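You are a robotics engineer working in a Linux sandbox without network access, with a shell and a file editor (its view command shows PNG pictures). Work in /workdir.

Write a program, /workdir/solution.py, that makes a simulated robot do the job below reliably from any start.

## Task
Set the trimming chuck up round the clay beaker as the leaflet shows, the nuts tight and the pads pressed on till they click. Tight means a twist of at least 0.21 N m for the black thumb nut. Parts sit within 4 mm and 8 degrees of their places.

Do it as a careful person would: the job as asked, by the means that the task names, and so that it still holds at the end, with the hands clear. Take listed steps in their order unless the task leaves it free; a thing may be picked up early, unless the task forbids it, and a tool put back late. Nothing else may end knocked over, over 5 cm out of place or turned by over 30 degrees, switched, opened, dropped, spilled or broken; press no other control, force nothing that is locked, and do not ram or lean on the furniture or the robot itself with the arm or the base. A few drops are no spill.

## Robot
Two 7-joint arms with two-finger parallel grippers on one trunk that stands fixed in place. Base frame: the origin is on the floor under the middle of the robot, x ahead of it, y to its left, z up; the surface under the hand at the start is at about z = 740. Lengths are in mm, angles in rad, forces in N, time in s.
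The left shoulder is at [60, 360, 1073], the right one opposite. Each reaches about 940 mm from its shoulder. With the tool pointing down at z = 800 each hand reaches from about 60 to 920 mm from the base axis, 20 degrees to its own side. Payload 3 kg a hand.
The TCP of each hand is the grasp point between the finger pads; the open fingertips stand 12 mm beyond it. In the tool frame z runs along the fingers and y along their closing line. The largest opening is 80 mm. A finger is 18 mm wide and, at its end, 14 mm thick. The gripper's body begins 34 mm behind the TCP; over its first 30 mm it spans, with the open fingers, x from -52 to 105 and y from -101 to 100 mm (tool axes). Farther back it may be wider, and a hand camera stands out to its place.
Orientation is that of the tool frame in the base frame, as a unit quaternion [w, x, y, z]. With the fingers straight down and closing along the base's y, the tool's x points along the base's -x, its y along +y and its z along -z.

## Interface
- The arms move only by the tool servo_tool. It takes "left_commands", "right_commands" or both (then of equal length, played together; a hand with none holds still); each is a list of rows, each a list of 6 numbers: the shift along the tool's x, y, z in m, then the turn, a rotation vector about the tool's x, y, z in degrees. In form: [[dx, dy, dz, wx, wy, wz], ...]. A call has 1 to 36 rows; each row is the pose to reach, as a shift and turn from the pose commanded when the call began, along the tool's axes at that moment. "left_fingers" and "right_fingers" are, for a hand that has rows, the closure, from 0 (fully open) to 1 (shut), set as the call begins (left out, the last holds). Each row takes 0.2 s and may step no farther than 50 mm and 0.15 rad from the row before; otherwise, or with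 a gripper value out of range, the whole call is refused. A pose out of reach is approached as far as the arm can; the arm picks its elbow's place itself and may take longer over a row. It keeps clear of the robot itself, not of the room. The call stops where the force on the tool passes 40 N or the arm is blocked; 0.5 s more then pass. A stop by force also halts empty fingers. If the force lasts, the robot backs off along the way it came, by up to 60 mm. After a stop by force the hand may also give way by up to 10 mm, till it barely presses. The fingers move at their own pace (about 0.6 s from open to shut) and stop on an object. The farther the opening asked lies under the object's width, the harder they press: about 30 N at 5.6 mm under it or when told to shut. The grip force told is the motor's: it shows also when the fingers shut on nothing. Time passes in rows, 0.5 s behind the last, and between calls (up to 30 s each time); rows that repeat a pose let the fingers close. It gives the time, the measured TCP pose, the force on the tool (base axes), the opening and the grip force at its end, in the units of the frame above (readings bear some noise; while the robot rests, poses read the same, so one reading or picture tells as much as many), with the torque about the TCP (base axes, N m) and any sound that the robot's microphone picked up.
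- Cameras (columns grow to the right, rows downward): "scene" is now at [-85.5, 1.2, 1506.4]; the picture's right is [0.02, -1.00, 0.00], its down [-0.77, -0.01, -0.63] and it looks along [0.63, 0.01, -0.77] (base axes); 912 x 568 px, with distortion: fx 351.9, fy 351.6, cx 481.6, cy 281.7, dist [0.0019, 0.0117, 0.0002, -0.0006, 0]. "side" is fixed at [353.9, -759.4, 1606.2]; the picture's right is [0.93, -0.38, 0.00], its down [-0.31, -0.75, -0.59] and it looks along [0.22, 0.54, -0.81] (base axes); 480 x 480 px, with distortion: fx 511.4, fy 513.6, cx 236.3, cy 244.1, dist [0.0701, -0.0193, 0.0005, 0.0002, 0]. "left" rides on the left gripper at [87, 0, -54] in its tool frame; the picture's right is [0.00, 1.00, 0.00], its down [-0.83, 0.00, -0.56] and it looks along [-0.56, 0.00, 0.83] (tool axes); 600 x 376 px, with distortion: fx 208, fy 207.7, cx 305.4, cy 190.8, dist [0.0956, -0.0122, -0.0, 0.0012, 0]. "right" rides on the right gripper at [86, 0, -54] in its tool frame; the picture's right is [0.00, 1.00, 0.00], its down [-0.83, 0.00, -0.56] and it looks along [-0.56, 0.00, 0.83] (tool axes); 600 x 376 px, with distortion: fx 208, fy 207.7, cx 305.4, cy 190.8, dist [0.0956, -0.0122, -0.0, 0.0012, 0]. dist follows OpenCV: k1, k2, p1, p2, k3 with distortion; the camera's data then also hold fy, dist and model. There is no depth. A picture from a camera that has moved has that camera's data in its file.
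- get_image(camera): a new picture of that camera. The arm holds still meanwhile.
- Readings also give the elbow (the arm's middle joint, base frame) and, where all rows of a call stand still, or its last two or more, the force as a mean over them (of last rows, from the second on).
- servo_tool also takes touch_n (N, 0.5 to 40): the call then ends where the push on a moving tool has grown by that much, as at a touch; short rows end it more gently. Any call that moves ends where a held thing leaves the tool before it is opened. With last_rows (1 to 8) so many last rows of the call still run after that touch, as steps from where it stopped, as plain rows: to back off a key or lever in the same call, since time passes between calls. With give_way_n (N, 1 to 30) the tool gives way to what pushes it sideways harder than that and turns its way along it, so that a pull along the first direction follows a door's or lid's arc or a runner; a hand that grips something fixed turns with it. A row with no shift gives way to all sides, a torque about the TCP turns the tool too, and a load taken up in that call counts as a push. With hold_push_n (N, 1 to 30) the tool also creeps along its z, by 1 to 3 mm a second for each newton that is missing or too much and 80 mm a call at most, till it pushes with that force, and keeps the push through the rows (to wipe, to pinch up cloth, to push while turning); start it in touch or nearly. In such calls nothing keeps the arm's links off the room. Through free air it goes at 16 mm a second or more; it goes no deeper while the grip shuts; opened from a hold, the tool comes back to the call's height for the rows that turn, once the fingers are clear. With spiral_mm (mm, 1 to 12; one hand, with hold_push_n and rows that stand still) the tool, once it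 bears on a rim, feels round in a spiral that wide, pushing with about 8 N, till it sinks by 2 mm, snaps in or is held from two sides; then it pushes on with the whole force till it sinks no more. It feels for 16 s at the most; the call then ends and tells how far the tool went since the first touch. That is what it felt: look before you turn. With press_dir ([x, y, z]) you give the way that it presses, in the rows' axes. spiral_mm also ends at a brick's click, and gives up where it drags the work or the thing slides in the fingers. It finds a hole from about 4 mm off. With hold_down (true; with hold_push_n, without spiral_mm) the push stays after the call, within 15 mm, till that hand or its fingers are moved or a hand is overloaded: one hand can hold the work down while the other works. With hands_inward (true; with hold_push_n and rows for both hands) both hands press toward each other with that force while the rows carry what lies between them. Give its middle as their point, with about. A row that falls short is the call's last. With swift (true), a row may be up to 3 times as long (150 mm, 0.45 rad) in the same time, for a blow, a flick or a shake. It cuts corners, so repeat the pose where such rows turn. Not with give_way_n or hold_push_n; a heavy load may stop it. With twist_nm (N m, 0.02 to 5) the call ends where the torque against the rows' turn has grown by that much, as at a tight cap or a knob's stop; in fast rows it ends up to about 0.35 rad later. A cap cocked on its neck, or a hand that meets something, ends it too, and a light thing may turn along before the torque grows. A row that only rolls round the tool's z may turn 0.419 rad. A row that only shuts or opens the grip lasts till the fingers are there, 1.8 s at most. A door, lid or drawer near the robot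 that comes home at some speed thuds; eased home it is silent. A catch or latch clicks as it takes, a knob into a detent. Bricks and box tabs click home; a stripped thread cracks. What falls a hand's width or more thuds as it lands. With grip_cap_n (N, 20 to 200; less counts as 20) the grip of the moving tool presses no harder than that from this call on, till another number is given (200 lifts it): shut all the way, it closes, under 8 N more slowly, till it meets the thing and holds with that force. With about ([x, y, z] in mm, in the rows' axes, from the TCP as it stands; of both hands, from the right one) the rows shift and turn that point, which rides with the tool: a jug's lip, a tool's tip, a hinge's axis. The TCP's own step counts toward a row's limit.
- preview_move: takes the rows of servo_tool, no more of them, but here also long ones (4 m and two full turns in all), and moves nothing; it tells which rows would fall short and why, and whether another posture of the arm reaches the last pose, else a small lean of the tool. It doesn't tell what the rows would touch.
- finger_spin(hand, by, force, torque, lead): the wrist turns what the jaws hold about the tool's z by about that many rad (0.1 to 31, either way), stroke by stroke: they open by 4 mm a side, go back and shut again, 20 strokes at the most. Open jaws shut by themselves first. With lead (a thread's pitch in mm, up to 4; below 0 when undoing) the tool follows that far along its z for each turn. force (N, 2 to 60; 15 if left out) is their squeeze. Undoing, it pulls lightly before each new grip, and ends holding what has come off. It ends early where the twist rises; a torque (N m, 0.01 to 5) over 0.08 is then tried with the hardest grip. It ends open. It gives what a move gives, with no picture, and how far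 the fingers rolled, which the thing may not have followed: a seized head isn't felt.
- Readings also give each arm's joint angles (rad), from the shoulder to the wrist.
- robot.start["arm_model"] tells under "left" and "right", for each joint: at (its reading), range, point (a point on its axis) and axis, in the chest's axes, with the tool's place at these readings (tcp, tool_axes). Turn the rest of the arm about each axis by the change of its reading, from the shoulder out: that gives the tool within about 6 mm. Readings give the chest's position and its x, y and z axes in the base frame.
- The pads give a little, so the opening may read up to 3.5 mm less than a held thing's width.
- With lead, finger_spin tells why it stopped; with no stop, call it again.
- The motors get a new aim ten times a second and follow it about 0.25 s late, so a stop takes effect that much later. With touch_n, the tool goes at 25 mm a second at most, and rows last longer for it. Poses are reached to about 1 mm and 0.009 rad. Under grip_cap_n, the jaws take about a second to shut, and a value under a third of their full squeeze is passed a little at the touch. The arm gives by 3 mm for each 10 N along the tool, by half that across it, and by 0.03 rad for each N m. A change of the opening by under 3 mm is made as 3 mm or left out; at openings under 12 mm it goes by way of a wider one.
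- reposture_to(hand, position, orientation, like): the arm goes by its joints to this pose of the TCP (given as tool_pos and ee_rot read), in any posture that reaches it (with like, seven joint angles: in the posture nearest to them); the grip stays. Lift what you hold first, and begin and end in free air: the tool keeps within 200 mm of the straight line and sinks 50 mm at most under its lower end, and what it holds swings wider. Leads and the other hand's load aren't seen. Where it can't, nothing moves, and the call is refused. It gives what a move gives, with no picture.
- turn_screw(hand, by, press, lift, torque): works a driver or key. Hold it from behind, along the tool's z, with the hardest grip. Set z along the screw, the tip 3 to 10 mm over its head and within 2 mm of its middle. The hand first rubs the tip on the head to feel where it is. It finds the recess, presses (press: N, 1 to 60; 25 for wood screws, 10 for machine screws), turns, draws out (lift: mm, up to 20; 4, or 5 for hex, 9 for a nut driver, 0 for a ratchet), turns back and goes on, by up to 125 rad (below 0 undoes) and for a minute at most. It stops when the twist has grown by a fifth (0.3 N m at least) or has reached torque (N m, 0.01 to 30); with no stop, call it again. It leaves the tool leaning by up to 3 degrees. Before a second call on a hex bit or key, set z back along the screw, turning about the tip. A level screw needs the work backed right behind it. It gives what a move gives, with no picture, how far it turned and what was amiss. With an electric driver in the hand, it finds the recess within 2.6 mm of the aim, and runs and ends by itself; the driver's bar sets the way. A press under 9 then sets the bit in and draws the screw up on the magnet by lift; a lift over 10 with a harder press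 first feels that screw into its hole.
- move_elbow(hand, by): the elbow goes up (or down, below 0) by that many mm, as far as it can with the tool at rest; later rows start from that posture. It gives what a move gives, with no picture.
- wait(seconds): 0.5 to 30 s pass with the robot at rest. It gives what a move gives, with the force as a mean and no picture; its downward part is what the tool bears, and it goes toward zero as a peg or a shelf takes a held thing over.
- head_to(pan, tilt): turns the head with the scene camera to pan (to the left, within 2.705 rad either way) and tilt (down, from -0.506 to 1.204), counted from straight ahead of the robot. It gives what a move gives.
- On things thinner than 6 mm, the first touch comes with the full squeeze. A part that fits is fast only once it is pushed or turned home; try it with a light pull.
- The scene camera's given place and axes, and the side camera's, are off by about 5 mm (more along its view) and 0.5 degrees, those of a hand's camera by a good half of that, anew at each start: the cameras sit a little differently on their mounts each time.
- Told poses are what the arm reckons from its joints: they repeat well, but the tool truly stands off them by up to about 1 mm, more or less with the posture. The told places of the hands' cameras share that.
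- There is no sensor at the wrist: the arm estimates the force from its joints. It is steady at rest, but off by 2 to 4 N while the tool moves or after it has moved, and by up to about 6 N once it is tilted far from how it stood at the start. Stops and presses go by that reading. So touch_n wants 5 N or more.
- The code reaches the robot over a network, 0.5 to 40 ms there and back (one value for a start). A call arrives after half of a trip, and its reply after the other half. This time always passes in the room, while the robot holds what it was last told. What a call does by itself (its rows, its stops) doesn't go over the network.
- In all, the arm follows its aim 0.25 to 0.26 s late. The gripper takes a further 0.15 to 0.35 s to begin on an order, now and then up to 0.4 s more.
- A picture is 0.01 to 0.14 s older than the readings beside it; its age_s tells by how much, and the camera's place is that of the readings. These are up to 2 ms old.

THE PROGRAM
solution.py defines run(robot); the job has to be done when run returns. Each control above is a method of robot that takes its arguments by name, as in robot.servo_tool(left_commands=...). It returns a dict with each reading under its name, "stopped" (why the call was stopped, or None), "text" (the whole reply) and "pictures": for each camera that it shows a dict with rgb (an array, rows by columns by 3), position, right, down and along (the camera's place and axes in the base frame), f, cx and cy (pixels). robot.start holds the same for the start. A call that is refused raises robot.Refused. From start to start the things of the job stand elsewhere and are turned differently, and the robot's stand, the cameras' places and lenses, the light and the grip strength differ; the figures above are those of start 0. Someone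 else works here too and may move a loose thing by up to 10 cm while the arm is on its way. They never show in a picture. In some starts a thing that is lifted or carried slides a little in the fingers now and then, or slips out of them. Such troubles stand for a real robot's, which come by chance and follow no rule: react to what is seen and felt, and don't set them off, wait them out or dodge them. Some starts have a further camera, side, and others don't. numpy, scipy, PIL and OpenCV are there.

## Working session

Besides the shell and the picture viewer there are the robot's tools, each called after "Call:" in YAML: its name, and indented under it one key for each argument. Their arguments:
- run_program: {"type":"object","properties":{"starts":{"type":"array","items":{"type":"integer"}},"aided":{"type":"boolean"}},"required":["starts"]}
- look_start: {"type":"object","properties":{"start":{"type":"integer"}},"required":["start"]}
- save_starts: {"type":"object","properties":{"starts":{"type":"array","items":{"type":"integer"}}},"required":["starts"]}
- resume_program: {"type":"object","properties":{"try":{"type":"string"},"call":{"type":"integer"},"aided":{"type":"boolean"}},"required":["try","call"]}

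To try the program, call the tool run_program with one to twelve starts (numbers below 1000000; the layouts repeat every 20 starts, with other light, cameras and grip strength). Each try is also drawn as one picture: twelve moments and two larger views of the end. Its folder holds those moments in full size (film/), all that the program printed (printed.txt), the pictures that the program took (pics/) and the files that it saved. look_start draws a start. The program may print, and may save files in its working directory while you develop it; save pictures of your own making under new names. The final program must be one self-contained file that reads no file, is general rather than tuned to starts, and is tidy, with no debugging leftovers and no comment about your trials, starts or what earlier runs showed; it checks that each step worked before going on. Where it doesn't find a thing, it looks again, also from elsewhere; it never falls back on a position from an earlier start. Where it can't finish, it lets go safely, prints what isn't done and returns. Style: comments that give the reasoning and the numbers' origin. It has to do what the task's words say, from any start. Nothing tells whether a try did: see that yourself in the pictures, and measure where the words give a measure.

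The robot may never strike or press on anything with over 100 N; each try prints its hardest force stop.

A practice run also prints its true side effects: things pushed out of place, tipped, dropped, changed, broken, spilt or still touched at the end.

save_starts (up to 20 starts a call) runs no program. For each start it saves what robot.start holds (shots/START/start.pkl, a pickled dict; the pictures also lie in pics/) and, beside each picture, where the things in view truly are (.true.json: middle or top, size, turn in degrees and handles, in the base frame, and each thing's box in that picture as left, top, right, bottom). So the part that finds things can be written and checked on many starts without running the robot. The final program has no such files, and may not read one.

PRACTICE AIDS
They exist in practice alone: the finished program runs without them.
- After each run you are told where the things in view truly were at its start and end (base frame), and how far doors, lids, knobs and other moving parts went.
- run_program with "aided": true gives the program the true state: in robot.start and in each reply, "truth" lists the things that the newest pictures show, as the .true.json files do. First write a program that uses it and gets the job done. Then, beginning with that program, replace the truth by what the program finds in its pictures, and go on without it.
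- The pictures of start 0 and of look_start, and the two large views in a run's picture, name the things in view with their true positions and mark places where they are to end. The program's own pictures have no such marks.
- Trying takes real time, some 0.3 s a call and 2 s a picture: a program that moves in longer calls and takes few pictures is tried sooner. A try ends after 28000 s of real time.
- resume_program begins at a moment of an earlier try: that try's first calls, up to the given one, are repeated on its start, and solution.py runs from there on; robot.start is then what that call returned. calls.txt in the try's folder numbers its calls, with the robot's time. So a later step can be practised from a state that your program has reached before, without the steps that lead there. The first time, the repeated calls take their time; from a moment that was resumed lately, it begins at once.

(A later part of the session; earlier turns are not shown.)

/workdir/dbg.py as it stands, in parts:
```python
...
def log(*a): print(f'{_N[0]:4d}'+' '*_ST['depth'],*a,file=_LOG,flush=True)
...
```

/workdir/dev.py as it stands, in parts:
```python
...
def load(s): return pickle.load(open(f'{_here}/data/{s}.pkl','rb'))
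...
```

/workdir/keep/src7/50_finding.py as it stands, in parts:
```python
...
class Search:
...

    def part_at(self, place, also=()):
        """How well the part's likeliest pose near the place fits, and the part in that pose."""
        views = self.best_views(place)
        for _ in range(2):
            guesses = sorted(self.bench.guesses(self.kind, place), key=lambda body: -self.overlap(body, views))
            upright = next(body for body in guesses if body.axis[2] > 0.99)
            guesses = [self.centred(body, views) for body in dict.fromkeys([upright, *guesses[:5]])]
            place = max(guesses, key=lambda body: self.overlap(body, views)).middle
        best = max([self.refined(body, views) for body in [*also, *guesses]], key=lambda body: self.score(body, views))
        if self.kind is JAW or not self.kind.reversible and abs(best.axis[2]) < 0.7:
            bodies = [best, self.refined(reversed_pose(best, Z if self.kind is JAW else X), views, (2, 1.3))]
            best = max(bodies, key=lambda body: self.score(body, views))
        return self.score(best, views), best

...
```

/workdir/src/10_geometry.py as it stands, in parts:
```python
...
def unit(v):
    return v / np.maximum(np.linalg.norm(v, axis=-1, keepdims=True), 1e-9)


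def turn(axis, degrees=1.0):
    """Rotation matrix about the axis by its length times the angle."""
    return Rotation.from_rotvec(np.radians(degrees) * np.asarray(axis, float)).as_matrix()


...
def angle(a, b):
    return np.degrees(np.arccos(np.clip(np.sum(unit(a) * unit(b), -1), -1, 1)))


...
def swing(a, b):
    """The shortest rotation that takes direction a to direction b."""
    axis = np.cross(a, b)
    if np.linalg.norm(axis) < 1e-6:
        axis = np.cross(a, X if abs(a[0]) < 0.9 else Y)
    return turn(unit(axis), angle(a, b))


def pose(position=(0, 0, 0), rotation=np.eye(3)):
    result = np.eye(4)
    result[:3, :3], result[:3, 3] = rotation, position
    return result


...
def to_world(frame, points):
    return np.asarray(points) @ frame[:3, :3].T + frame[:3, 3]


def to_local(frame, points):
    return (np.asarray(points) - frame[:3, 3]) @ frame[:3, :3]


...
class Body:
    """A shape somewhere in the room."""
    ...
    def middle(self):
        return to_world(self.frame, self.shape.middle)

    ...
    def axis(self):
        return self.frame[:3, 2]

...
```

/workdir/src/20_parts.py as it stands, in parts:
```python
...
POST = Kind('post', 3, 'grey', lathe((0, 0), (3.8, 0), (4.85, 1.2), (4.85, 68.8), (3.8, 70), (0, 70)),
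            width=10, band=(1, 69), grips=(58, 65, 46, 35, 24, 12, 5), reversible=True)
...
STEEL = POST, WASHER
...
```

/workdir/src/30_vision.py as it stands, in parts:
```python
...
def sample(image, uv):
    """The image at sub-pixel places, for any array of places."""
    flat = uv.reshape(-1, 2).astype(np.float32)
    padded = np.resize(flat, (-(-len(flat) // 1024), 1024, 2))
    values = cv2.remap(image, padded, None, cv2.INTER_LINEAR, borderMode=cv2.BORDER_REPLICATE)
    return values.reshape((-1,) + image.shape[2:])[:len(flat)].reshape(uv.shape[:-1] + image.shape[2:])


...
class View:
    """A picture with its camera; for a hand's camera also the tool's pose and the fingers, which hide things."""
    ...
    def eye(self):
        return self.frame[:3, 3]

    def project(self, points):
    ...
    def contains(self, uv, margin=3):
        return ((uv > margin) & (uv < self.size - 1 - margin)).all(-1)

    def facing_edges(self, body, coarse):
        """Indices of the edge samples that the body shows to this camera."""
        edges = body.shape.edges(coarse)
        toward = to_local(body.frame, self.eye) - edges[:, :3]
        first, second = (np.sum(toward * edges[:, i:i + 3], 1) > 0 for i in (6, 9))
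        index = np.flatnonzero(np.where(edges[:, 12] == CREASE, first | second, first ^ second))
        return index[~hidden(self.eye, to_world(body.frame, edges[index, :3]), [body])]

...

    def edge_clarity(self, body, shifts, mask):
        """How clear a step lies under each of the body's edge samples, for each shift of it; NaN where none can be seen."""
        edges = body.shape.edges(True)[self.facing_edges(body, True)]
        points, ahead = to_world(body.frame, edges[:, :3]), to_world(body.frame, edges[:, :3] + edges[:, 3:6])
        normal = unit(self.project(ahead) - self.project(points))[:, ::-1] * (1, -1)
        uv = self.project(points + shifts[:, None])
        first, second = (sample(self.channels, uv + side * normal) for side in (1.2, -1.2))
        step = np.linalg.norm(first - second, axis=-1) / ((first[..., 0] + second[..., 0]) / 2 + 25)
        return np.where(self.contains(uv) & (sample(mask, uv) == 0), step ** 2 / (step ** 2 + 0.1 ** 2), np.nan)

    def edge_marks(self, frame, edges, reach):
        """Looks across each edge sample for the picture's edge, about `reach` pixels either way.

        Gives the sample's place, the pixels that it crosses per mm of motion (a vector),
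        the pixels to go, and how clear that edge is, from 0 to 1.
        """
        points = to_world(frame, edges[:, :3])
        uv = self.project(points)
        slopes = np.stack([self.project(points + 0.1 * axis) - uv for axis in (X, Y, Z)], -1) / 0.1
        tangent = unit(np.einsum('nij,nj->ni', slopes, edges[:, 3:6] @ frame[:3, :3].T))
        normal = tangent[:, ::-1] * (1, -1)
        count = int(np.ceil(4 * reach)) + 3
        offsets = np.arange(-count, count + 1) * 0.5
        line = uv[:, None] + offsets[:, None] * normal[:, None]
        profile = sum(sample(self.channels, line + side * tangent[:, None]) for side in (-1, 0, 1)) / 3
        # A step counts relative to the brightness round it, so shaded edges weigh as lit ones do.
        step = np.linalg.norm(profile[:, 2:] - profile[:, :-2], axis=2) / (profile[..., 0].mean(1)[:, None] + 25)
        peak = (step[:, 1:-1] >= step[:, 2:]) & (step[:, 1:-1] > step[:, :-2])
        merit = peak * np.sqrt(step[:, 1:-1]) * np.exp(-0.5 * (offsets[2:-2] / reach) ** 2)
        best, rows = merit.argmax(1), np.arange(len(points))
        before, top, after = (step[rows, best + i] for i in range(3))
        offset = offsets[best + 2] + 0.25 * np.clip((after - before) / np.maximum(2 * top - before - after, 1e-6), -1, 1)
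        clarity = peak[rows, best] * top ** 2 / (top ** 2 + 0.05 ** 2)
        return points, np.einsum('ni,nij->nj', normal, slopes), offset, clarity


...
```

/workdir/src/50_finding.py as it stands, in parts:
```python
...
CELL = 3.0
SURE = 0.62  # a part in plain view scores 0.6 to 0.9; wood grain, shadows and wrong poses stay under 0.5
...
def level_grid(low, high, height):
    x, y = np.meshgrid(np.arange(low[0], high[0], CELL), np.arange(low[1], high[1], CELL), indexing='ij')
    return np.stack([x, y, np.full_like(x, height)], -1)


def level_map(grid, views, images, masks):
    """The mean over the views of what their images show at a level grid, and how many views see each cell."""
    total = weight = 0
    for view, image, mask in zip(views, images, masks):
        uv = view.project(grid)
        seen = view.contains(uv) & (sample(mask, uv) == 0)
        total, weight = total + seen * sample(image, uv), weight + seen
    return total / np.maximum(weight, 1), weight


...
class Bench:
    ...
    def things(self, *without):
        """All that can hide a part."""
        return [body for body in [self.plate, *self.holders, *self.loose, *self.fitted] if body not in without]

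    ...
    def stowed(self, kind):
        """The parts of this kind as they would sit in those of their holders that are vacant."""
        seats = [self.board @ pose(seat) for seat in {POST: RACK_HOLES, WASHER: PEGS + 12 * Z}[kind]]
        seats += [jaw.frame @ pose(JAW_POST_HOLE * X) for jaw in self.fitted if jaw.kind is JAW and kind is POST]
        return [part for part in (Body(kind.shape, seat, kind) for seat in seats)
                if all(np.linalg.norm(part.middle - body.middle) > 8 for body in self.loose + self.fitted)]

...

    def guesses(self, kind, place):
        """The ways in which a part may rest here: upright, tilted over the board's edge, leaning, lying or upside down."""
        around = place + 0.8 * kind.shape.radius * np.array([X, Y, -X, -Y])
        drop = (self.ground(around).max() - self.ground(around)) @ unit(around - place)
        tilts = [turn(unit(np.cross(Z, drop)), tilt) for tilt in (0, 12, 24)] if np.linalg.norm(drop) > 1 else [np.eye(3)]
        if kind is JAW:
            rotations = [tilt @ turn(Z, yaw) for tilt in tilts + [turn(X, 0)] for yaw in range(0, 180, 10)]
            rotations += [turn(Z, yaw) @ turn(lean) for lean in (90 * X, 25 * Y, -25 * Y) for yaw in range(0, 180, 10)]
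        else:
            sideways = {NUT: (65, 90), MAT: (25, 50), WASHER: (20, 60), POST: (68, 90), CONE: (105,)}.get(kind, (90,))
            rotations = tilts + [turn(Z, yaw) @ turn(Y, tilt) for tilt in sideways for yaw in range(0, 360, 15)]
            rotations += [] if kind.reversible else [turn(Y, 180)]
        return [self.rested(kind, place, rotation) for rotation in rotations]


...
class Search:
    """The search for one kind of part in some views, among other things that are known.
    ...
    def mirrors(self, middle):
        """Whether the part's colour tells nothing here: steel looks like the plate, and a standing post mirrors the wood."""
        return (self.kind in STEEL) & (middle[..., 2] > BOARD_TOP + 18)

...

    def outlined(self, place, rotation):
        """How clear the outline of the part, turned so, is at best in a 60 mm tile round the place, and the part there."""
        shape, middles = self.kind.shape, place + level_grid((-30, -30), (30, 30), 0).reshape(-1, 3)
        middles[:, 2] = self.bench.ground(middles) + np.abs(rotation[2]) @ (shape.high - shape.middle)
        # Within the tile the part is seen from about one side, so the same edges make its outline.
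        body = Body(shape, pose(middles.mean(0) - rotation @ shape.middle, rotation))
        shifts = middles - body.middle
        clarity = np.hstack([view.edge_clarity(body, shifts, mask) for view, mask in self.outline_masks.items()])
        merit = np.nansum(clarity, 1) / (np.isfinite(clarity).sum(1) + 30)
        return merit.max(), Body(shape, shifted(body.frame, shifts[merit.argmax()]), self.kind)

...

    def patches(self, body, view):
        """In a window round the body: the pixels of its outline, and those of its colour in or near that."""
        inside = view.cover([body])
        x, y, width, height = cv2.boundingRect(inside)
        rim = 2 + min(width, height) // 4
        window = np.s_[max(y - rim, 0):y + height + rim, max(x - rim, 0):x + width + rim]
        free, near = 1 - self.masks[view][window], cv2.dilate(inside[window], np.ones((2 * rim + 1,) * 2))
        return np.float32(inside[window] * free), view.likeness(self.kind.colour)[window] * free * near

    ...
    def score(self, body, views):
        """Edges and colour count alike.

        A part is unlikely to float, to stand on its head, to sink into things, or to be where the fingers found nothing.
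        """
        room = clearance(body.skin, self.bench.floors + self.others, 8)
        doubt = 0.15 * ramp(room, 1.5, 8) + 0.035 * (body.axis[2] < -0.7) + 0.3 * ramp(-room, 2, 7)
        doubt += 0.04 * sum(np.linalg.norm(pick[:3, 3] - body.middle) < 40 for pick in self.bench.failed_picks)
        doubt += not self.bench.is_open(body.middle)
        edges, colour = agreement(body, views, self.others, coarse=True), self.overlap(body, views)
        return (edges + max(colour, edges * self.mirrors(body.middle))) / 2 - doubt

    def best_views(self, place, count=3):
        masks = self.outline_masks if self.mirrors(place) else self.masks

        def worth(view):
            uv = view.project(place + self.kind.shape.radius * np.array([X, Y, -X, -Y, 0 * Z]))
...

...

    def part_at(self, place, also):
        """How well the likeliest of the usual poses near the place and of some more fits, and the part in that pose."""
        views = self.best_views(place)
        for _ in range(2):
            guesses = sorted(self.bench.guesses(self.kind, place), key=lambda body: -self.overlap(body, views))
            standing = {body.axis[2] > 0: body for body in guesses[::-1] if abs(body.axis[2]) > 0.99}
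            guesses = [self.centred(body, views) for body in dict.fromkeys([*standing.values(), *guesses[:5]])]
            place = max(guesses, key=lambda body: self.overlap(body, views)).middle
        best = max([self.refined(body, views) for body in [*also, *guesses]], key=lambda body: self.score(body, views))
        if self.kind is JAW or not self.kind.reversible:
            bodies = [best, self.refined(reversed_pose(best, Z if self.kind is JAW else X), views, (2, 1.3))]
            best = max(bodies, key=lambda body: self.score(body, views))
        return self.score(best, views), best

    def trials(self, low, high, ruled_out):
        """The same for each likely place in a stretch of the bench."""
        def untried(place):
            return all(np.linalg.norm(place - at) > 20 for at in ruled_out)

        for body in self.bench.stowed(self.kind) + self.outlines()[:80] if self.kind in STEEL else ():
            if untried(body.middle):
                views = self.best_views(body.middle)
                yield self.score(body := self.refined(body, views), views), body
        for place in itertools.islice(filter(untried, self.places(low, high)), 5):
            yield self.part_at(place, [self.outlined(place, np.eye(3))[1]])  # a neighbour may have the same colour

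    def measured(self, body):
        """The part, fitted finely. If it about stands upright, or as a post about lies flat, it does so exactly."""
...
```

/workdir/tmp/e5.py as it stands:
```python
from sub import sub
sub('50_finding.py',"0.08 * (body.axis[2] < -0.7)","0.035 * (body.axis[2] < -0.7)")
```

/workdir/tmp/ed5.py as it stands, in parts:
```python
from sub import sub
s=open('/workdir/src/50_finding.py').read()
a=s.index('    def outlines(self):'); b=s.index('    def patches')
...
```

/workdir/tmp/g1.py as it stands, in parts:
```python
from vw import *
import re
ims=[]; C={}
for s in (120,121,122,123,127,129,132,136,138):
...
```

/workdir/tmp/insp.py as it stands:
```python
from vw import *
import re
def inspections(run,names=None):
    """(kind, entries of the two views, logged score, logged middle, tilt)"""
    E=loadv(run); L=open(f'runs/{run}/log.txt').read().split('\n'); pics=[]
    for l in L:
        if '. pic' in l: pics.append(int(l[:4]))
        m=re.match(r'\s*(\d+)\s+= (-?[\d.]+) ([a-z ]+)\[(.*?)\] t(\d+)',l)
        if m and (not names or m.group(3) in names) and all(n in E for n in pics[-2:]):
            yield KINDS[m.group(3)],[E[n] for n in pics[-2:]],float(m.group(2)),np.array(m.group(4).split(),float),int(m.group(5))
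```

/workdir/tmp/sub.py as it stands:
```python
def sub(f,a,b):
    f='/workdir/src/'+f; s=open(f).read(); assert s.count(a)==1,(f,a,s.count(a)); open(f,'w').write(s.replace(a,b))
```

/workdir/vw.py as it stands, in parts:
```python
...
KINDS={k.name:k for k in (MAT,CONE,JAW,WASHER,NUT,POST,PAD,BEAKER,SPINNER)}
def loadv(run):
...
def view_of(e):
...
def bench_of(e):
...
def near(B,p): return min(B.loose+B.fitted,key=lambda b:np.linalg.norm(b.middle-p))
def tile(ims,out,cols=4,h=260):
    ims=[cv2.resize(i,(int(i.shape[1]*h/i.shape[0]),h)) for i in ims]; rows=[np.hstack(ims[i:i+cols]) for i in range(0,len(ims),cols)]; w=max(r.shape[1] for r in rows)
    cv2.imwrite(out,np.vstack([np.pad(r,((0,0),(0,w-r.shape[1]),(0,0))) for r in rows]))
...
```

```bash
cd /workdir && cat > tmp/e2.py <<'EOF'
from sub import sub
sub('30_vision.py','''    def edge_clarity(self, body, shifts, mask):
        """How clear a step lies under each of the body's edge samples, for each shift of it; NaN where none can be seen."""
        edges = body.shape.edges(True)[self.facing_edges(body, True)]
        points, ahead = to_world(body.frame, edges[:, :3]), to_world(body.frame, edges[:, :3] + edges[:, 3:6])
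        normal = unit(self.project(ahead) - self.project(points))[:, ::-1] * (1, -1)
        uv = self.project(points + shifts[:, None])
''','''    def edge_clarity(self, points, tangents, mask):
        """How clear a step lies under each of these edge samples, from 0 to 1; NaN where none can be seen."""
        uv = self.project(points)
        normal = unit(self.project(points + tangents) - uv)[..., ::-1] * (1, -1)
''')
s=open('/workdir/src/50_finding.py').read()
a=s.index('    def outlined(self, place, rotation):'); b=s.index('    def patches(self, body, view):')
new='''    def clarity(self, outlines):
        """How clear each of some outlines is. They are given for each view, as rows of points and their tangents."""
        clarity = np.hstack([view.edge_clarity(*outlines(view), mask) for view, mask in self.outline_masks.items()])
        return np.nansum(clarity, 1) / (np.isfinite(clarity).sum(1) + 0.5 * clarity.shape[1] / len(self.views))

    def standing(self, place):
        """How clear the outline of the upright part is at best in a 60 mm tile round the place, and the part there."""
        shape, feet = self.kind.shape, tile(place)
        feet[:, 2] = self.bench.ground(feet)

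        def outlines(view):  # within the tile the part is seen from about one side, so the same edges show
            edges = shape.edges(True)[view.facing_edges(Body(shape, pose(feet.mean(0))), True)]
            return feet[:, None] + edges[:, :3], edges[:, 3:6]

        merit = self.clarity(outlines)
        return merit.max(), Body(shape, pose(feet[merit.argmax()]), self.kind)

    def lying(self, place):
        """The same for a post that lies or leans."""
        middles, axes = self.bench.lying_posts(tile(place))
        along, aside = np.transpose([*itertools.product(range(-32, 33, 8), (4.85, -4.85)), *itertools.product((35, -35), (2, -2))])

        def outlines(view):
            ahead, across = axes[:, None], unit(np.cross(axes, middles - view.eye))[:, None]
            return middles[:, None] + along[:, None] * ahead + aside[:, None] * across, np.where(abs(along[:, None]) < 35, ahead, across)

        merit = self.clarity(outlines)
        frame = pose(middles[merit.argmax()], swing(Z, axes[merit.argmax()])) @ pose(-POST.shape.middle)
        return merit.max(), Body(POST.shape, frame, POST)

    def outlined(self, places):
        """The parts that are likeliest by their outline alone in tiles round the places; the clearest first."""
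        found = [find(place) for place in places for find in [self.standing] + [self.lying] * (self.kind is POST)]
        return [body for _, body in sorted(found, key=lambda pair: -pair[0])]

'''
open('/workdir/src/50_finding.py','w').write(s[:a]+new+s[b:])
sub('50_finding.py','''        for body in self.bench.stowed(self.kind) + self.outlines()[:80] if self.kind in STEEL else ():
''','''        # Steel parts are first sought by their outline, on and near the plate, the rack and the pegs.
        tiles = to_world(self.bench.board, list(itertools.product(range(-150, 151, 60), range(-390, 151, 60), [0])))
        for body in self.bench.stowed(self.kind) + self.outlined(tiles)[:50] if self.kind in STEEL else ():
''')
sub('50_finding.py','[self.outlined(place, np.eye(3))[1]])','self.outlined([place]))')
sub('50_finding.py','''def level_map(grid''','''def tile(place):
    return place + level_grid((-30, -30), (30, 30), 0).reshape(-1, 3)


def level_map(grid''')
sub('50_finding.py','''    def guesses(self, kind, place):''','''    def lying_posts(self, places):
        """The middles and axes of posts over the places, turned every way. Each leans so that its middle is lowest."""
        yaws, slopes, along = np.radians(range(0, 180, 6)), np.radians(range(-48, 49, 4)), np.linspace(-34, 34, 18)
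        ways = np.tile(np.column_stack([np.cos(yaws), np.sin(yaws), 0 * yaws]), (len(places), 1))
        middles = np.repeat(places, len(yaws), 0)
        ground = self.ground(middles[:, None] + along[:, None] * ways[:, None])
        heights = np.array([(ground - along * np.tan(slope))[:, np.abs(along) < 35 * np.cos(slope)].max(1) + 4.85 / np.cos(slope)
                            for slope in slopes])
        middles[:, 2], slope = heights.min(0), slopes[heights.argmin(0), None]
        return middles, np.cos(slope) * ways + np.sin(slope) * Z

    def guesses(self, kind, place):''')
EOF
./py tmp/e2.py; sed -i 's/^def tile(ims/def montage(ims/' vw.py; sed -i 's/\btile(/montage(/g' tmp/insp.py tmp/g1.py
cat > tmp/lt.py <<'EOF'
from vw import *
C=pickle.load(open('data/lost.pkl','rb')); kinds=sys.argv[1].split(','); only=sys.argv[2:]; last=None
for c in C:
    if c['kind'] not in kinds or not c['truth'] or c['truth']['centre'][2]<700 or only and not any(o in c['run'] for o in only): continue
    if c['run']!=last: E=loadv(last:=c['run'])
    t=c['truth']; kind=KINDS[c['kind']]
    for g in c['groups'][:int(os.environ.get('G',1))]:
        V=[view_of(E[n]) for n in g]; B=bench_of(E[g[-1]]); t0=time.time()
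        low, high = B.board[:2, 3] + (-225, -520), B.board[:2, 3] + (200, 560)
        R=[]
        for level in (0,np.inf):
            for sc,b in Search(B,kind,V,B.things(),level).trials(low,high,()): R.append((sc,b,np.linalg.norm(b.middle-t['centre']),level,len(R)))
        tr=max((r for r in R if r[2]<10),key=lambda r:r[0],default=None); fa=max((r for r in R if r[2]>=10),key=lambda r:r[0])
        f=lambda r: f'{r[0]:.2f} d{r[2]:.1f} t{angle(r[1].axis,Z):.0f} L{r[3]} #{r[4]}' if r else '-'
        print('ok ' if tr and tr[0]>fa[0] else 'BAD',c['run'],g[0],to_local(B.board,t['centre']).round(),t['tilt'],'| true',f(tr),'| false',f(fa),to_local(B.board,fa[1].middle).round(),f'{time.time()-t0:.0f}s',flush=True)
EOF
timeout 560 ./py tmp/lt.py post 028_start12
```

```text
BAD 028_start120 1172 [ 36. -46.  41.] 79 | true 0.27 d6.8 t90 Linf #63 | false 0.45 d128.9 t89 Linf #78 [-23.  68.  36.] 87s
ok  028_start120 1217 [ 36. -46.  41.] 80 | true 0.43 d9.9 t91 L0 #13 | false 0.40 d13.3 t90 Linf #76 [ 37. -57.  34.] 84s
BAD 028_start120 1375 [ 36. -45.  41.] 80 | true 0.32 d8.9 t90 L0 #4 | false 0.53 d61.9 t91 Linf #76 [64.  9. 51.] 87s
BAD 028_start121 1054 [ 43. -56.  35.] 90 | true 0.50 d2.8 t89 L0 #4 | false 0.52 d78.6 t88 L0 #37 [65. 19. 40.] 76s
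ok  028_start121 1176 [-158.  -73.    5.] 90 | true 0.51 d0.9 t88 L0 #55 | false 0.42 d197.6 t89 Linf #66 [-26.  71.  35.] 77s
ok  028_start123 894 [  90. -191.   35.] 0 | true 0.64 d1.1 t0 L0 #0 | false 0.52 d203.3 t90 Linf #73 [65. 10. 51.] 85s
```

```bash
cd /workdir && cat > tmp/l2.py <<'EOF'
from vw import *
C=pickle.load(open('data/lost.pkl','rb')); ims=[]
for run,n0 in (('028_start120',1172),('028_start129',1038),('028_start136',921),('028_start138',871),('028_start127',1005),('028_start123',1071)):
    c=next(c for c in C if c['run']==run and c['groups'][0][0]==n0 and c['kind']=='post'); E=loadv(run); p=np.array(c['truth']['centre'])
    V=[view_of(E[n]) for n in c['groups'][0]]; V.sort(key=lambda v:np.linalg.norm(v.eye-p))
    W=[view_of(E[n]) for n in c['close']]; W=[v for v in W if v.contains(v.project(p),30)]; W.sort(key=lambda v:np.linalg.norm(v.eye-p))
    for v in (V[:4]+W+V)[:6]:
        uv=v.project(p); r=int(55*208/np.linalg.norm(v.eye-p)*1.2); im=cv2.getRectSubPix(v.rgb[...,::-1].copy(),(2*r,2*r),tuple(map(float,uv)))
        ims.append(cv2.resize(im[::-1,::-1],(260,260),interpolation=cv2.INTER_CUBIC))
montage(ims,'tmp/h1.png',6,260)
EOF
./py tmp/l2.py
```

```text
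(no output)
```

View /workdir/tmp/h1.png

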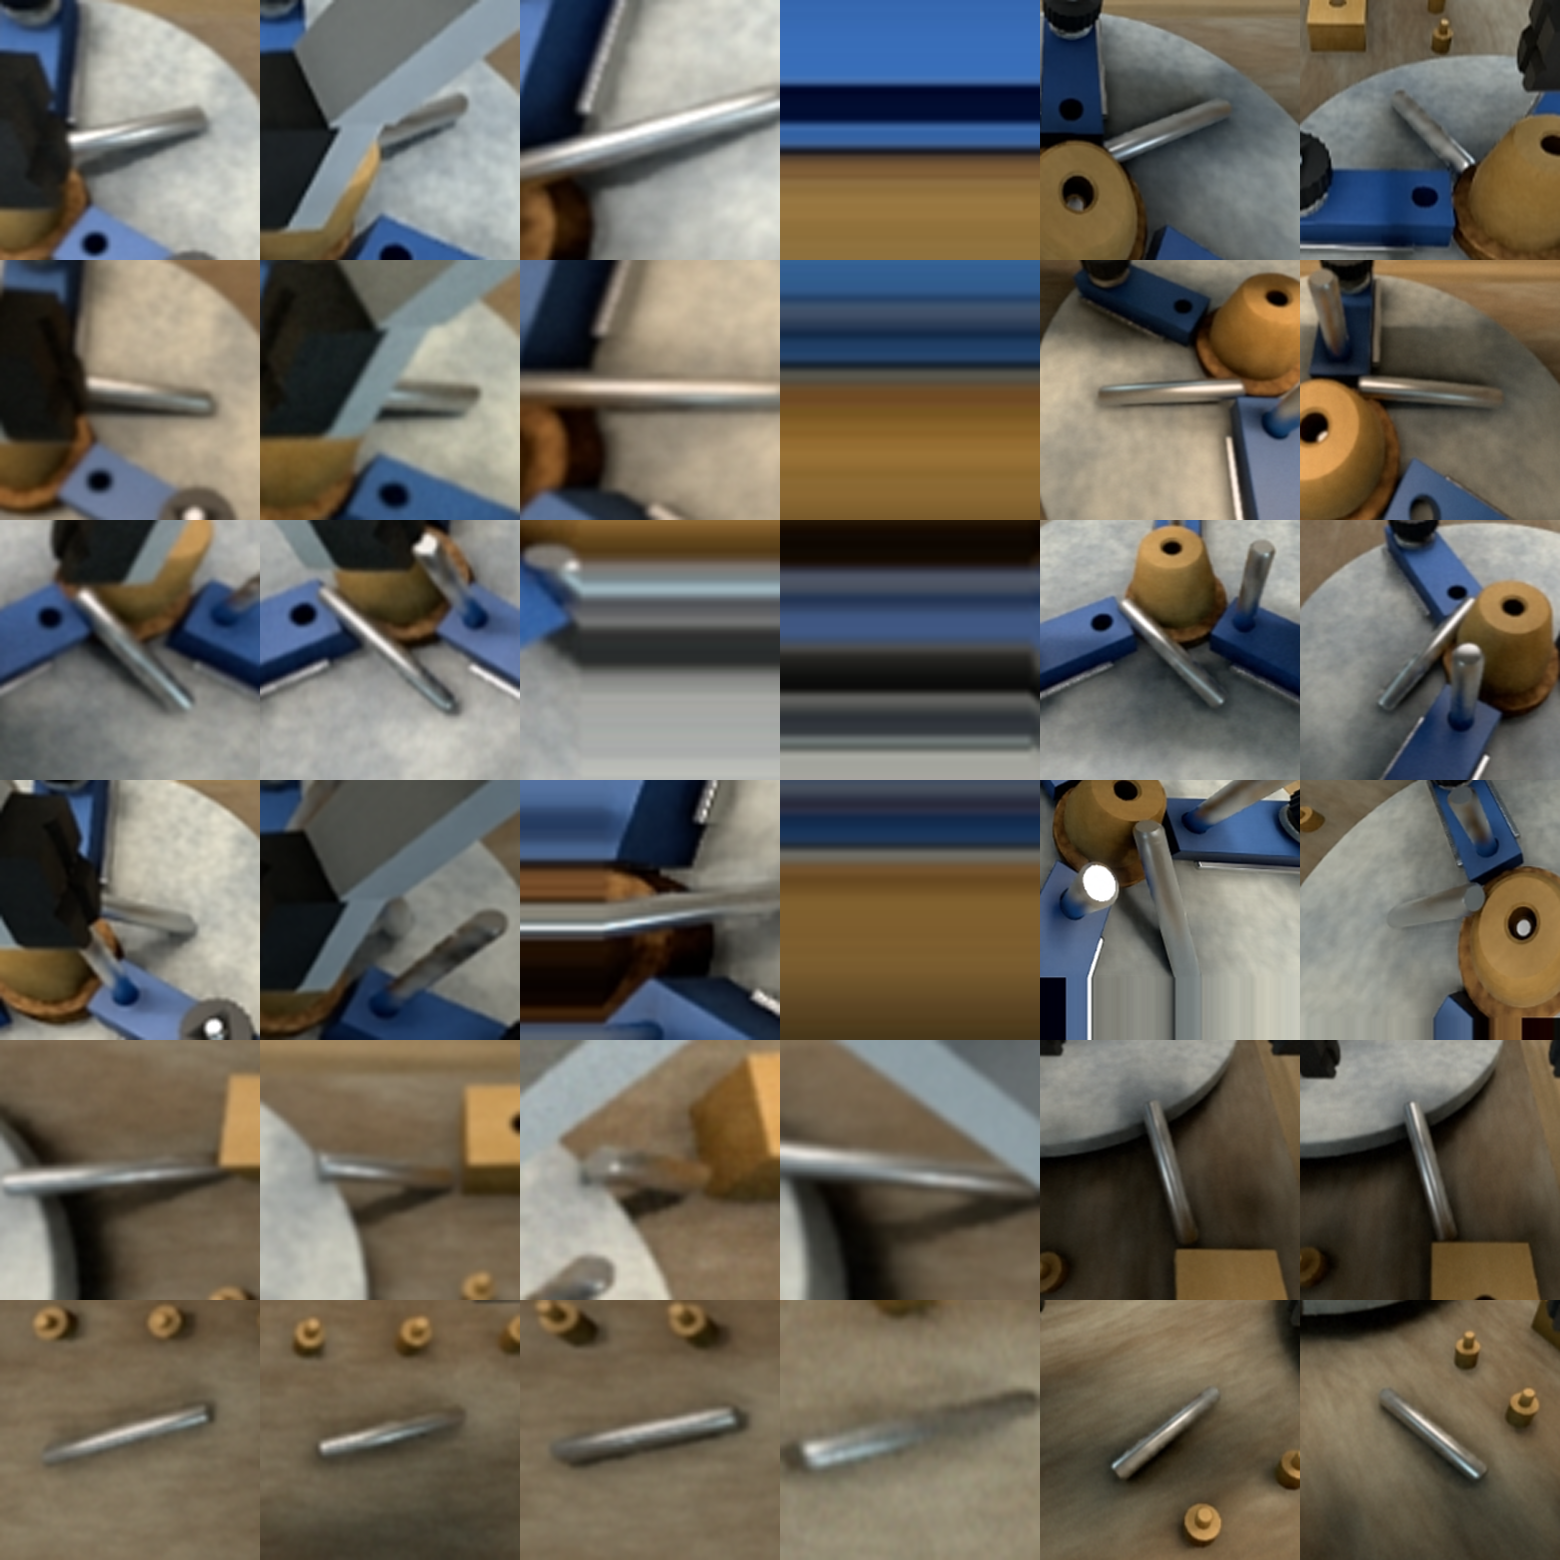

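```bash
cd /workdir && cat > tmp/sl.py <<'EOF'
import glob,re,numpy as np
np.set_printoptions(precision=0,suppress=True)
n=0; runs=0; hit=set()
for f in sorted(glob.glob('runs/0[1-9][0-9]_*/log.txt')):
    L=open(f).read().split('\n'); plate=None; g=None; c=0
    for i,l in enumerate(L):
        if plate is None and (m:=re.search(r'cork mat@\[(.*?)\]',l)): plate=np.array(m.group(1).split(),float)
        m=re.search(r'\. servo \w \d+ t(\d+) \[(.*?)\]',l)
        if m: t,p=int(m.group(1)),np.array(m.group(2).split(),float)
        if '> take ' in l: tk=True
        if m and 'grip_cap' in l: g=(t,p)
        if '> put' in l: n+=1; c+=1
        if "slipped out" in l and "slipped out" not in L[i-1] and plate is not None:
            hit.add(f); print(f[5:17],re.search('the (.*) slipped',l).group(1).ljust(10),'dt',t-g[0],'from',g[1]-plate,'at',p-plate,'r',round(np.linalg.norm((p-plate)[:2])))
    runs+=c>10
print(n,runs,len(hit))
EOF
./py tmp/sl.py
```

```text
015_start12/ thumb nut  dt 4 from [ -30. -295.  -14.] at [ -43. -141.   92.] r 147
015_start6/l cork mat   dt 4 from [-106.  211.  -17.] at [-47.  93.  91.] r 104
015_start7/l cone       dt 4 from [-57. 226. -14.] at [-146.  200.   93.] r 248
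018_start26/ jaw        dt 3 from [ 66. 338. -11.] at [ 65. 338.  95.] r 344
018_start31/ jaw        dt 4 from [ 47. 181. -11.] at [ 25. 117.  95.] r 120
018_start35/ thumb nut  dt 3 from [-166. -387.  -24.] at [-166. -387.   77.] r 421
018_start38/ jaw        dt 3 from [100. 322. -11.] at [100. 322.  95.] r 337
018_start38/ jaw        dt 3 from [ 48. 182. -11.] at [ 48. 182.  94.] r 188
018_start38/ post       dt 2 from [  89. -300.   28.] at [  90. -300.   55.] r 314
024_start49/ beaker     dt 1 from [-176.  275.   50.] at [-176.  275.   71.] r 326
024_start53/ spinner    dt 2 from [-153.  110.  -11.] at [-153.  111.   88.] r 189
024_start54/ jaw        dt 5 from [-66. 225. -12.] at [-59. 184. 104.] r 193
024_start54/ washer     dt 2 from [  16. -269.   -8.] at [  15. -268.   18.] r 269
024_start59/ cork mat   dt 5 from [-121.  172.  -15.] at [ -1.  -1. 101.] r 2
024_start59/ jaw        dt 2 from [-144.  160.  -11.] at [-144.  160.   18.] r 215
024_start59/ thumb nut  dt 2 from [ -75. -155.  -15.] at [ -75. -155.   97.] r 172
024_start59/ pad        dt 2 from [-121. -174.  -14.] at [-122. -174.   18.] r 212
026_start106 jaw        dt 3 from [ 88. 172. -11.] at [ 87. 172. 104.] r 193
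026_start106 jaw        dt 4 from [ 88. 173. -10.] at [ 56. 143. 106.] r 154
026_start110 pad        dt 5 from [ -32. -366.  -14.] at [  13. -146.  111.] r 147
027_start112 post       dt 4 from [ -43. -212.  -13.] at [ -43. -212.  142.] r 216
027_start112 post       dt 4 from [ -26. -259.  -14.] at [ -23. -229.  142.] r 230
027_start113 jaw        dt 3 from [ 47. 249. -12.] at [ 48. 249.  99.] r 254
027_start114 post       dt 2 from [  91. -245.   28.] at [  90. -245.   54.] r 261
027_start117 washer     dt 4 from [  16. -171.   -7.] at [ -8. -70.  98.] r 70
027_start117 beaker     dt 3 from [-45. 284.  50.] at [-46. 284. 161.] r 287
027_start117 spinner    dt 1 from [-144.   85.  -11.] at [-144.   85.   11.] r 168
028_start120 jaw        dt 3 from [-17. 201. -10.] at [-18. 201. 101.] r 201
028_start123 post       dt 1 from [  89. -188.   26.] at [  89. -188.   53.] r 208
028_start124 pad        dt 5 from [-158. -356.  -12.] at [-35. -69. 112.] r 78
028_start127 post       dt 3 from [  91. -191.   26.] at [  90. -190.  142.] r 210
1293 61 21
```

```bash
cd /workdir && cp keep/src10/30_vision.py src/ && cat > tmp/e3.py <<'EOF'
from sub import sub
sub('30_vision.py','''    def edge_marks(self''','''    def gleam(self, middles, axes, mask):
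        """The same for the bright streak between two dark ones, at some places along each of these lying posts."""
        across = self.project(middles + unit(np.cross(axes, middles - self.eye))) - self.project(middles)
        uv = self.project(middles[:, None] + np.linspace(-30, 30, 7)[:, None] * axes[:, None])
        light = sample(self.rgb.min(-1), uv + np.linspace(-5.4, 5.4, 9)[:, None, None, None] * across[:, None]) + np.float32(25)
        flanks = np.maximum(np.minimum.accumulate(light), np.minimum.accumulate(light[::-1])[::-1])
        ridge = (light / flanks - 1)[2:-2].max(0)
        return np.where(self.contains(uv) & (sample(mask, uv) == 0), ridge ** 2 / (ridge ** 2 + 0.2 ** 2), np.nan)

    def edge_marks(self''')
s=open('/workdir/src/50_finding.py').read()
a=s.index('    def clarity(self, outlines):'); b=s.index('    def outlined(self, places):')
new='''    def clarity(self, measure, views, *arguments):
        """The mean of a measure over what these views show of each of some candidates; less where they show little."""
        values = np.array([measure(view, *arguments, self.outline_masks[view]) for view in views])
        return np.nansum(values, (0, 2)) / (np.isfinite(values).sum((0, 2)) + values.shape[2] / 2)

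    def standing(self, place):
        """How clear the outline of the upright part is at best in a 60 mm tile round the place, and the part there."""
        feet = tile(place)
        feet[:, 2] = self.bench.ground(feet)
        # Within the tile the part is seen from about one side, so the same edges make its outline.
        merit = self.clarity(View.edge_clarity, self.views, Body(self.kind.shape, pose(feet.mean(0))), feet - feet.mean(0))
        return merit.max(), Body(self.kind.shape, pose(feet[merit.argmax()]), self.kind)

    def lying(self, place):
        """The same for the gleam of a post that lies or leans."""
        middles, axes = self.bench.lying_posts(place)
        merit = self.clarity(View.gleam, self.views, middles, axes)
        frame = pose(middles[merit.argmax()], swing(Z, axes[merit.argmax()])) @ pose(-POST.shape.middle)
        return merit.max(), Body(POST.shape, frame, POST)

'''
s=s[:a]+new+s[b:]
a=s.index('    def lying_posts(self'); b=s.index('    def guesses(self')
new='''    def lying_posts(self, place):
        """The middles and axes of posts in a tile round the place, turned every way. Each leans so that it lies lowest."""
        ways = np.tile([turn(Z, yaw) @ X for yaw in range(0, 180, 9)], (len(tile(place)), 1))
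        middles, along, slopes = np.repeat(tile(place), 20, 0), np.linspace(-34, 34, 14), np.radians(range(-45, 46, 5))
        cells = (middles + along[:, None, None] * ways - place + 66)[..., 1::-1] / CELL
        ground = sample(np.float32(self.ground(place + level_grid((-66, -66), (67, 67), 0))), cells.round())
        heights = np.array([(ground - np.float32(along[:, None] * np.tan(slope)))[np.abs(along) < 35 * np.cos(slope)].max(0)
                            + POST.width / 2 / np.cos(slope) for slope in slopes])
        middles[:, 2], slope = heights.min(0), slopes[heights.argmin(0), None]
        return middles, np.cos(slope) * ways + np.sin(slope) * Z

'''
open('/workdir/src/50_finding.py','w').write(s[:a]+new+s[b:])
EOF
./py tmp/e3.py; cat > tmp/l3.py <<'EOF'
from vw import *
C=pickle.load(open('data/lost.pkl','rb')); only=sys.argv[1:]; last=None
for c in C:
    if c['kind']!='post' or not c['truth'] or c['truth']['centre'][2]<700 or only and not any(o in c['run'] for o in only) or not 30<c['truth']['tilt']<150: continue
    if c['run']!=last: E=loadv(last:=c['run'])
    t=c['truth']; p=np.array(t['centre']); g=c['groups'][0]; B=bench_of(E[g[-1]])
    W=[view_of(E[n]) for n in c['close']]; P=[W[i:i+2] for i in range(0,len(W),2)]; P=[w for w in P if all(v.contains(v.project(p),30) for v in w)]
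    P.sort(key=lambda w:sum(np.linalg.norm(v.eye-p) for v in w)); o=[]
    for V in [[view_of(E[n]) for n in g]]+P[:1]:
        t0=time.time(); S=Search(B,POST,V,B.things(),np.inf)
        tiles = to_world(B.board, list(itertools.product(range(-150, 151, 60), range(-390, 151, 60), [0]))) if len(V)>2 else [p+(4,7,0)]
        R=[(*r,np.linalg.norm(r[1].middle-p)) for r in map(S.lying,tiles)]
        tr=max((r for r in R if r[2]<22),key=lambda r:r[0],default=None); fa=max((r for r in R if r[2]>=40),key=lambda r:r[0],default=None)
        f=lambda r: f'{r[0]:.2f} d{r[2]:.1f} t{angle(r[1].axis,Z):.0f}' if r else '-'
        o+=['| true',f(tr)]+(['false',f(fa),to_local(B.board,fa[1].middle).round(),f'{time.time()-t0:.0f}s'] if fa else [])
    print(c['run'],g[0],to_local(B.board,p).round(),t['tilt'],*o,flush=True)
EOF
timeout 570 ./py tmp/l3.py
```

```text
026_start104 1093 [ 16. -54.  41.] 79 | true 0.60 d1.1 t80 false 0.52 d61.2 t45 [-15. -48.  93.] 9s | true 0.67 d4.9 t75
026_start109 1108 [ 58. -55.  35.] 90 | true 0.61 d2.6 t90 false 0.49 d66.0 t75 [30.  3. 51.] 8s | true 0.62 d4.1 t90
026_start115 1023 [34. 55. 35.] 90 | true 0.71 d2.8 t90 false 0.59 d59.4 t90 [78. 15. 35.] 8s | true 0.75 d1.4 t90
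027_start100 1020 [ 25. -56.  35.] 90 | true 0.58 d5.3 t90 false 0.53 d52.4 t65 [-15. -27.  52.] 8s | true 0.67 d16.9 t70
027_start100 1111 [-32.  59.  66.] 123 | true 0.51 d2.5 t65 false 0.49 d137.8 t105 [ 75. -24.  43.] 8s | true 0.56 d3.1 t65
027_start107 1045 [  80. -145.    5.] 90 | true 0.81 d1.1 t90 false 0.50 d144.1 t80 [ 30. -18.  51.] 7s | true 0.77 d2.8 t90
027_start112 986 [ -38. -237.    5.] 90 | true 0.72 d3.8 t90 false 0.43 d259.5 t60 [-30.  18.  53.] 8s | true 0.66 d4.5 t90
027_start112 1026 [ -35. -217.    5.] 90 | true 0.83 d1.2 t90 false 0.45 d211.5 t85 [ 30. -21.  51.] 8s | true 0.77 d4.5 t90
027_start112 1079 [ 45. -61.  35.] 90 | true 0.53 d3.8 t90 false 0.50 d112.3 t65 [-30.  21.  52.] 8s | true 0.74 d2.2 t90
027_start112 1228 [ 45. -61.  35.] 90 | true 0.59 d0.9 t90 false 0.46 d112.3 t65 [-30.  21.  52.] 7s | true 0.59 d2.2 t90
027_start112 1584 [-105. -201.    5.] 90 | true 0.78 d0.2 t90 false 0.48 d257.4 t105 [ 78. -24.  43.] 7s | true 0.71 d2.2 t90
027_start112 1876 [-107. -201.    5.] 90 | true 0.82 d0.9 t90 false 0.48 d211.8 t105 [-30.  -9.  51.] 7s | true 0.77 d5.4 t90
027_start112 1995 [-104. -199.    5.] 90 | true 0.82 d4.4 t90 false 0.46 d242.4 t125 [ 66. -33.  53.] 7s | true 0.77 d5.4 t90
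027_start112 2053 [-104. -201.    5.] 90 | true 0.82 d3.9 t90 false 0.44 d244.4 t90 [24.  3. 47.] 7s | true 0.77 d5.4 t90
027_start119 944 [  46. -170.    5.] 90 | true 0.71 d1.9 t90 false 0.48 d197.5 t75 [-30.   6.  51.] 7s | true 0.78 d2.2 t90
028_start120 1172 [ 36. -46.  41.] 79 | true 0.65 d10.9 t75 false 0.47 d47.3 t90 [27.  0. 45.] 8s | true 0.64 d2.2 t80
028_start120 1217 [ 36. -46.  41.] 80 | true 0.42 d19.9 t90 false 0.49 d47.3 t90 [27.  0. 45.] 8s | true 0.64 d4.5 t80
028_start120 1375 [ 36. -45.  41.] 80 | true 0.67 d10.0 t75 false 0.53 d46.3 t90 [27.  0. 45.] 8s | true 0.74 d2.2 t80
028_start121 1054 [ 43. -56.  35.] 90 | true 0.45 d10.0 t90 false 0.40 d91.9 t90 [-30.  -3.  52.] 6s | true 0.67 d4.5 t90
028_start121 1176 [-158.  -73.    5.] 90 | true 0.78 d1.1 t90 false 0.42 d166.1 t80 [-27.  18.  52.] 7s | true 0.73 d4.1 t90
028_start123 1003 [  55. -167.    5.] 90 | true 0.83 d1.9 t90 false 0.45 d158.5 t90 [ 90. -15.  35.] 8s | true 0.74 d2.8 t90
028_start123 1071 [ -32. -207.    5.] 90 | true 0.64 d1.3 t90 false 0.46 d202.8 t105 [-27.  -9.  51.] 8s | true 0.69 d2.2 t90
028_start127 1005 [  68. -129.   20.] 62 | true 0.64 d2.9 t65 false 0.49 d146.0 t45 [-21. -45.  99.] 6s | true 0.68 d4.9 t65
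028_start129 1038 [ 27. -45.  41.] 80 | true 0.67 d8.8 t80 false 0.53 d50.0 t45 [ -3. -27.  77.] 8s | true 0.66 d4.5 t80
028_start131 1005 [-77.   2.  35.] 90 | true 0.52 d1.6 t90 false 0.44 d53.4 t75 [-27.  12.  51.] 8s | true 0.66 d4.5 t90
028_start132 911 [ 17. -55.  45.] 73 | true 0.28 d16.3 t90 false 0.58 d66.7 t45 [-21. -45.  99.] 8s | true 0.69 d2.4 t70
028_start132 996 [ 17. -55.  44.] 73 | true 0.45 d17.2 t55 false 0.53 d67.5 t45 [-21. -45.  99.] 8s | true 0.68 d4.8 t70
028_start132 1095 [ 17. -55.  44.] 73 | true 0.29 d15.7 t90 false 0.53 d67.5 t45 [-21. -45.  99.] 8s | true 0.68 d4.8 t70
028_start136 921 [-34.   1.  44.] 105 | true 0.72 d4.6 t80 false 0.47 d61.0 t90 [27.  0. 45.] 9s | true 0.66 d5.7 t75
028_start136 1021 [-34.   1.  44.] 105 | true 0.69 d4.6 t80 false 0.40 d61.0 t90 [27.  0. 45.] 9s | true 0.76 d3.4 t80
028_start138 871 [ 14. -38.  58.] 43 | true - false 0.60 d71.7 t90 [ 78. -15.  35.] 8s | true -
```

```bash
cd /workdir && cat > tmp/e4.py <<'EOF'
from sub import sub
sub('50_finding.py','''        return (edges + max(colour, edges * self.mirrors(body.middle))) / 2 - doubt
''','''        if self.kind is POST and abs(body.axis[2]) < 0.6:
            colour = max(colour, *self.clarity(View.gleam, self.views, body.middle[None], body.axis[None]))
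        elif self.mirrors(body.middle):
            colour = max(colour, edges)
        return (edges + colour) / 2 - doubt
''')
sub('50_finding.py','''        middles[:, 2], slope = heights.min(0), slopes[heights.argmin(0), None]
        return middles, np.cos(slope) * ways + np.sin(slope) * Z
''','''        middles[:, 2], slope = heights.min(0), slopes[heights.argmin(0)]
        steady = np.abs(slope) < slopes[-1]
        return middles[steady], unit(ways + np.outer(np.tan(slope), Z))[steady]
''')
sub('50_finding.py','np.radians(range(-45, 46, 5))','np.radians(range(-55, 56, 5))')
sub('50_finding.py','''    def part_at(self, place, also):''','''    def part_at(self, place, also=()):''')
sub('50_finding.py','''        views = self.best_views(place)
        for _ in range(2):''','''        views, also = self.best_views(place), [*also, *self.outlined([place])]  # a neighbour may have the same colour
        for _ in range(2):''')
sub('50_finding.py','''            yield self.part_at(place, self.outlined([place]))  # a neighbour may have the same colour''','''            yield self.part_at(place)''')
EOF
./py tmp/e4.py; cat > tmp/lt.py <<'EOF'
from vw import *
C=pickle.load(open('data/lost.pkl','rb')); kinds=sys.argv[1].split(','); only=sys.argv[2:]; last=None
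for c in C:
    if c['kind'] not in kinds or not c['truth'] or c['truth']['centre'][2]<700 or only and not any(o in c['run'] for o in only): continue
    if c['run']!=last: E=loadv(last:=c['run'])
    t=c['truth']; kind=KINDS[c['kind']]; p=np.array(t['centre']); g=c['groups'][0]; o=[]; B=bench_of(E[g[-1]]); tr=None
    if not os.environ.get('CLOSE'):
        V=[view_of(E[n]) for n in g]; t0=time.time()
        low, high = B.board[:2, 3] + (-225, -520), B.board[:2, 3] + (200, 560)
        R=[]
        for level in (0,np.inf):
            for sc,b in Search(B,kind,V,B.things(),level).trials(low,high,()):
                R.append((sc,b,np.linalg.norm(b.middle-p),level,len(R)))
                if sc>SURE: break
            if sc>SURE: break
        tr=max((r for r in R if r[2]<20),key=lambda r:r[0],default=None); fa=max((r for r in R if r[2]>=20),key=lambda r:r[0],default=None)
        f=lambda r: f'{r[0]:.2f} d{r[2]:.1f} t{angle(r[1].axis,Z):.0f} #{r[4]}' if r else '-'
        o+=['ok ' if tr and (not fa or tr[0]>fa[0]) else 'BAD','true',f(tr),'false',f(fa),fa and to_local(B.board,fa[1].middle).round(),f'{time.time()-t0:.0f}s']
    W=[view_of(E[n]) for n in c['close']]; P=[W[i:i+2] for i in range(0,len(W),2)]; P=[w for w in P if all(v.contains(v.project(p),30) for v in w)]
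    P.sort(key=lambda w:sum(np.linalg.norm(v.eye-p) for v in w))
    if P:
        at=tr[1].middle if tr else p+(4,-5,0)
        S=Search(B,kind,P[0],B.things(),at[2]); sc,b=S.part_at(at,[tr[1]] if tr else []); b=S.measured(b); d=b.middle-p
        o+=[f'| close {sc:.2f} along {d@b.axis:.1f} side {d@unit(np.cross(b.axis+1e-3*X,Z)):.1f} z {(d-b.axis*(d@b.axis))[2]:.1f} t{angle(b.axis,Z):.0f}']
    print(c['run'][1:3]+c['run'][9:],g[0],to_local(B.board,p).round(),t['tilt'],*o,flush=True)
EOF
timeout 575 ./py tmp/lt.py post
```

```text
Traceback (most recent call last):
  File "/workdir/tmp/lt.py", line 12, in <module>
    for sc,b in Search(B,kind,V,B.things(),level).trials(low,high,()):
                ~~~~~~~~~~~~~~~~~~~~~~~~~~~~~~~~~~~~~~~~^^^^^^^^^^^^^
  File "/workdir/src/50_finding.py", line 344, in trials
    for body in self.bench.stowed(self.kind) + self.outlined(tiles)[:50] if self.kind in STEEL else ():
                                               ~~~~~~~~~~~~~^^^^^^^
  File "/workdir/src/50_finding.py", line 259, in outlined
    found = [find(place) for place in places for find in [self.standing] + [self.lying] * (self.kind is POST)]
             ~~~~^^^^^^^
  File "/workdir/src/50_finding.py", line 247, in standing
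    merit = self.clarity(View.edge_clarity, self.views, Body(self.kind.shape, pose(feet.mean(0))), feet - feet.mean(0))
  File "/workdir/src/50_finding.py", line 239, in clarity
    values = np.array([measure(view, *arguments, self.outline_masks[view]) for view in views])
ValueError: setting an array element with a sequence. The requested array has an inhomogeneous shape after 2 dimensions. The detected shape was (6, 400) + inhomogeneous part.
```

```bash
cd /workdir && cat > tmp/e5.py <<'EOF'
from sub import sub
sub('50_finding.py','''    def clarity(self, measure, views, *arguments):
        """The mean of a measure over what these views show of each of some candidates; less where they show little."""
        values = np.array([measure(view, *arguments, self.outline_masks[view]) for view in views])
        return np.nansum(values, (0, 2)) / (np.isfinite(values).sum((0, 2)) + values.shape[2] / 2)
''','''    def clarity(self, measure, *arguments):
        """The mean of a measure over what the views show of each of some candidates; less where they show little."""
        values = np.hstack([measure(view, *arguments, mask) for view, mask in self.outline_masks.items()])
        return np.nansum(values, 1) / (np.isfinite(values).sum(1) + values.shape[1] / len(self.views) / 2)
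''')
sub('50_finding.py','View.edge_clarity, self.views,','View.edge_clarity,')
sub('50_finding.py','View.gleam, self.views, middles','View.gleam, middles')
sub('50_finding.py','View.gleam, self.views, body','View.gleam, body')
EOF
./py tmp/e5.py; (./py tmp/lt.py post > tmp/lt.out 2>&1 &) ; sleep 570; cat tmp/lt.out
```

```text
25108 880 [  90. -300.   35.] 0 ok  true 0.68 d0.6 t0 #0 false - None 11s | close 0.59 along -0.0 side -0.2 z 0.0 t0
26104 1093 [ 16. -54.  41.] 79 BAD true 0.42 d12.0 t94 #6 false 0.43 d32.1 t70 #5 [ -4. -30.  45.] 85s | close 0.24 along 21.5 side 3.5 z -4.0 t49
26105 978 [-8. 33. 75.] 23 ok  true 0.35 d13.4 t5 #23 false 0.35 d47.3 t5 #63 [33. 12. 65.] 76s | close 0.46 along -10.0 side -1.6 z 0.0 t0
26109 1108 [ 58. -55.  35.] 90 ok  true 0.55 d9.3 t79 #64 false 0.43 d44.3 t4 #30 [ 64. -23.  65.] 92s | close 0.56 along -0.3 side 0.1 z -0.2 t90
26115 943 [  78. -136.   35.] 0 ok  true 0.67 d1.0 t1 #4 false 0.23 d145.8 t4 #3 [-22. -35.  64.] 9s | close 0.57 along -0.0 side -0.3 z -0.0 t0
26115 1023 [34. 55. 35.] 90 ok  true 0.70 d1.0 t90 #4 false 0.23 d63.5 t3 #2 [-20.  39.  65.] 10s | close 0.68 along -0.1 side -0.3 z -0.2 t90
27100 1020 [ 25. -56.  35.] 90 ok  true 0.44 d0.8 t83 #63 false 0.40 d29.3 t75 #5 [  3. -38.  43.] 89s | close 0.44 along 0.3 side -2.1 z -0.2 t90
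27100 1111 [-32.  59.  66.] 123 ok  true 0.56 d1.1 t65 #63 false 0.36 d22.2 t1 #70 [-54.  65.  65.] 86s | close 0.65 along 0.0 side -0.0 z 0.3 t58
27100 1387 [-21.  37.  65.] 180 ok  true 0.65 d1.3 t1 #3 false 0.20 d304.0 t1 #1 [  90. -245.   35.] 10s | close 0.62 along 0.3 side 0.3 z 0.0 t0
```

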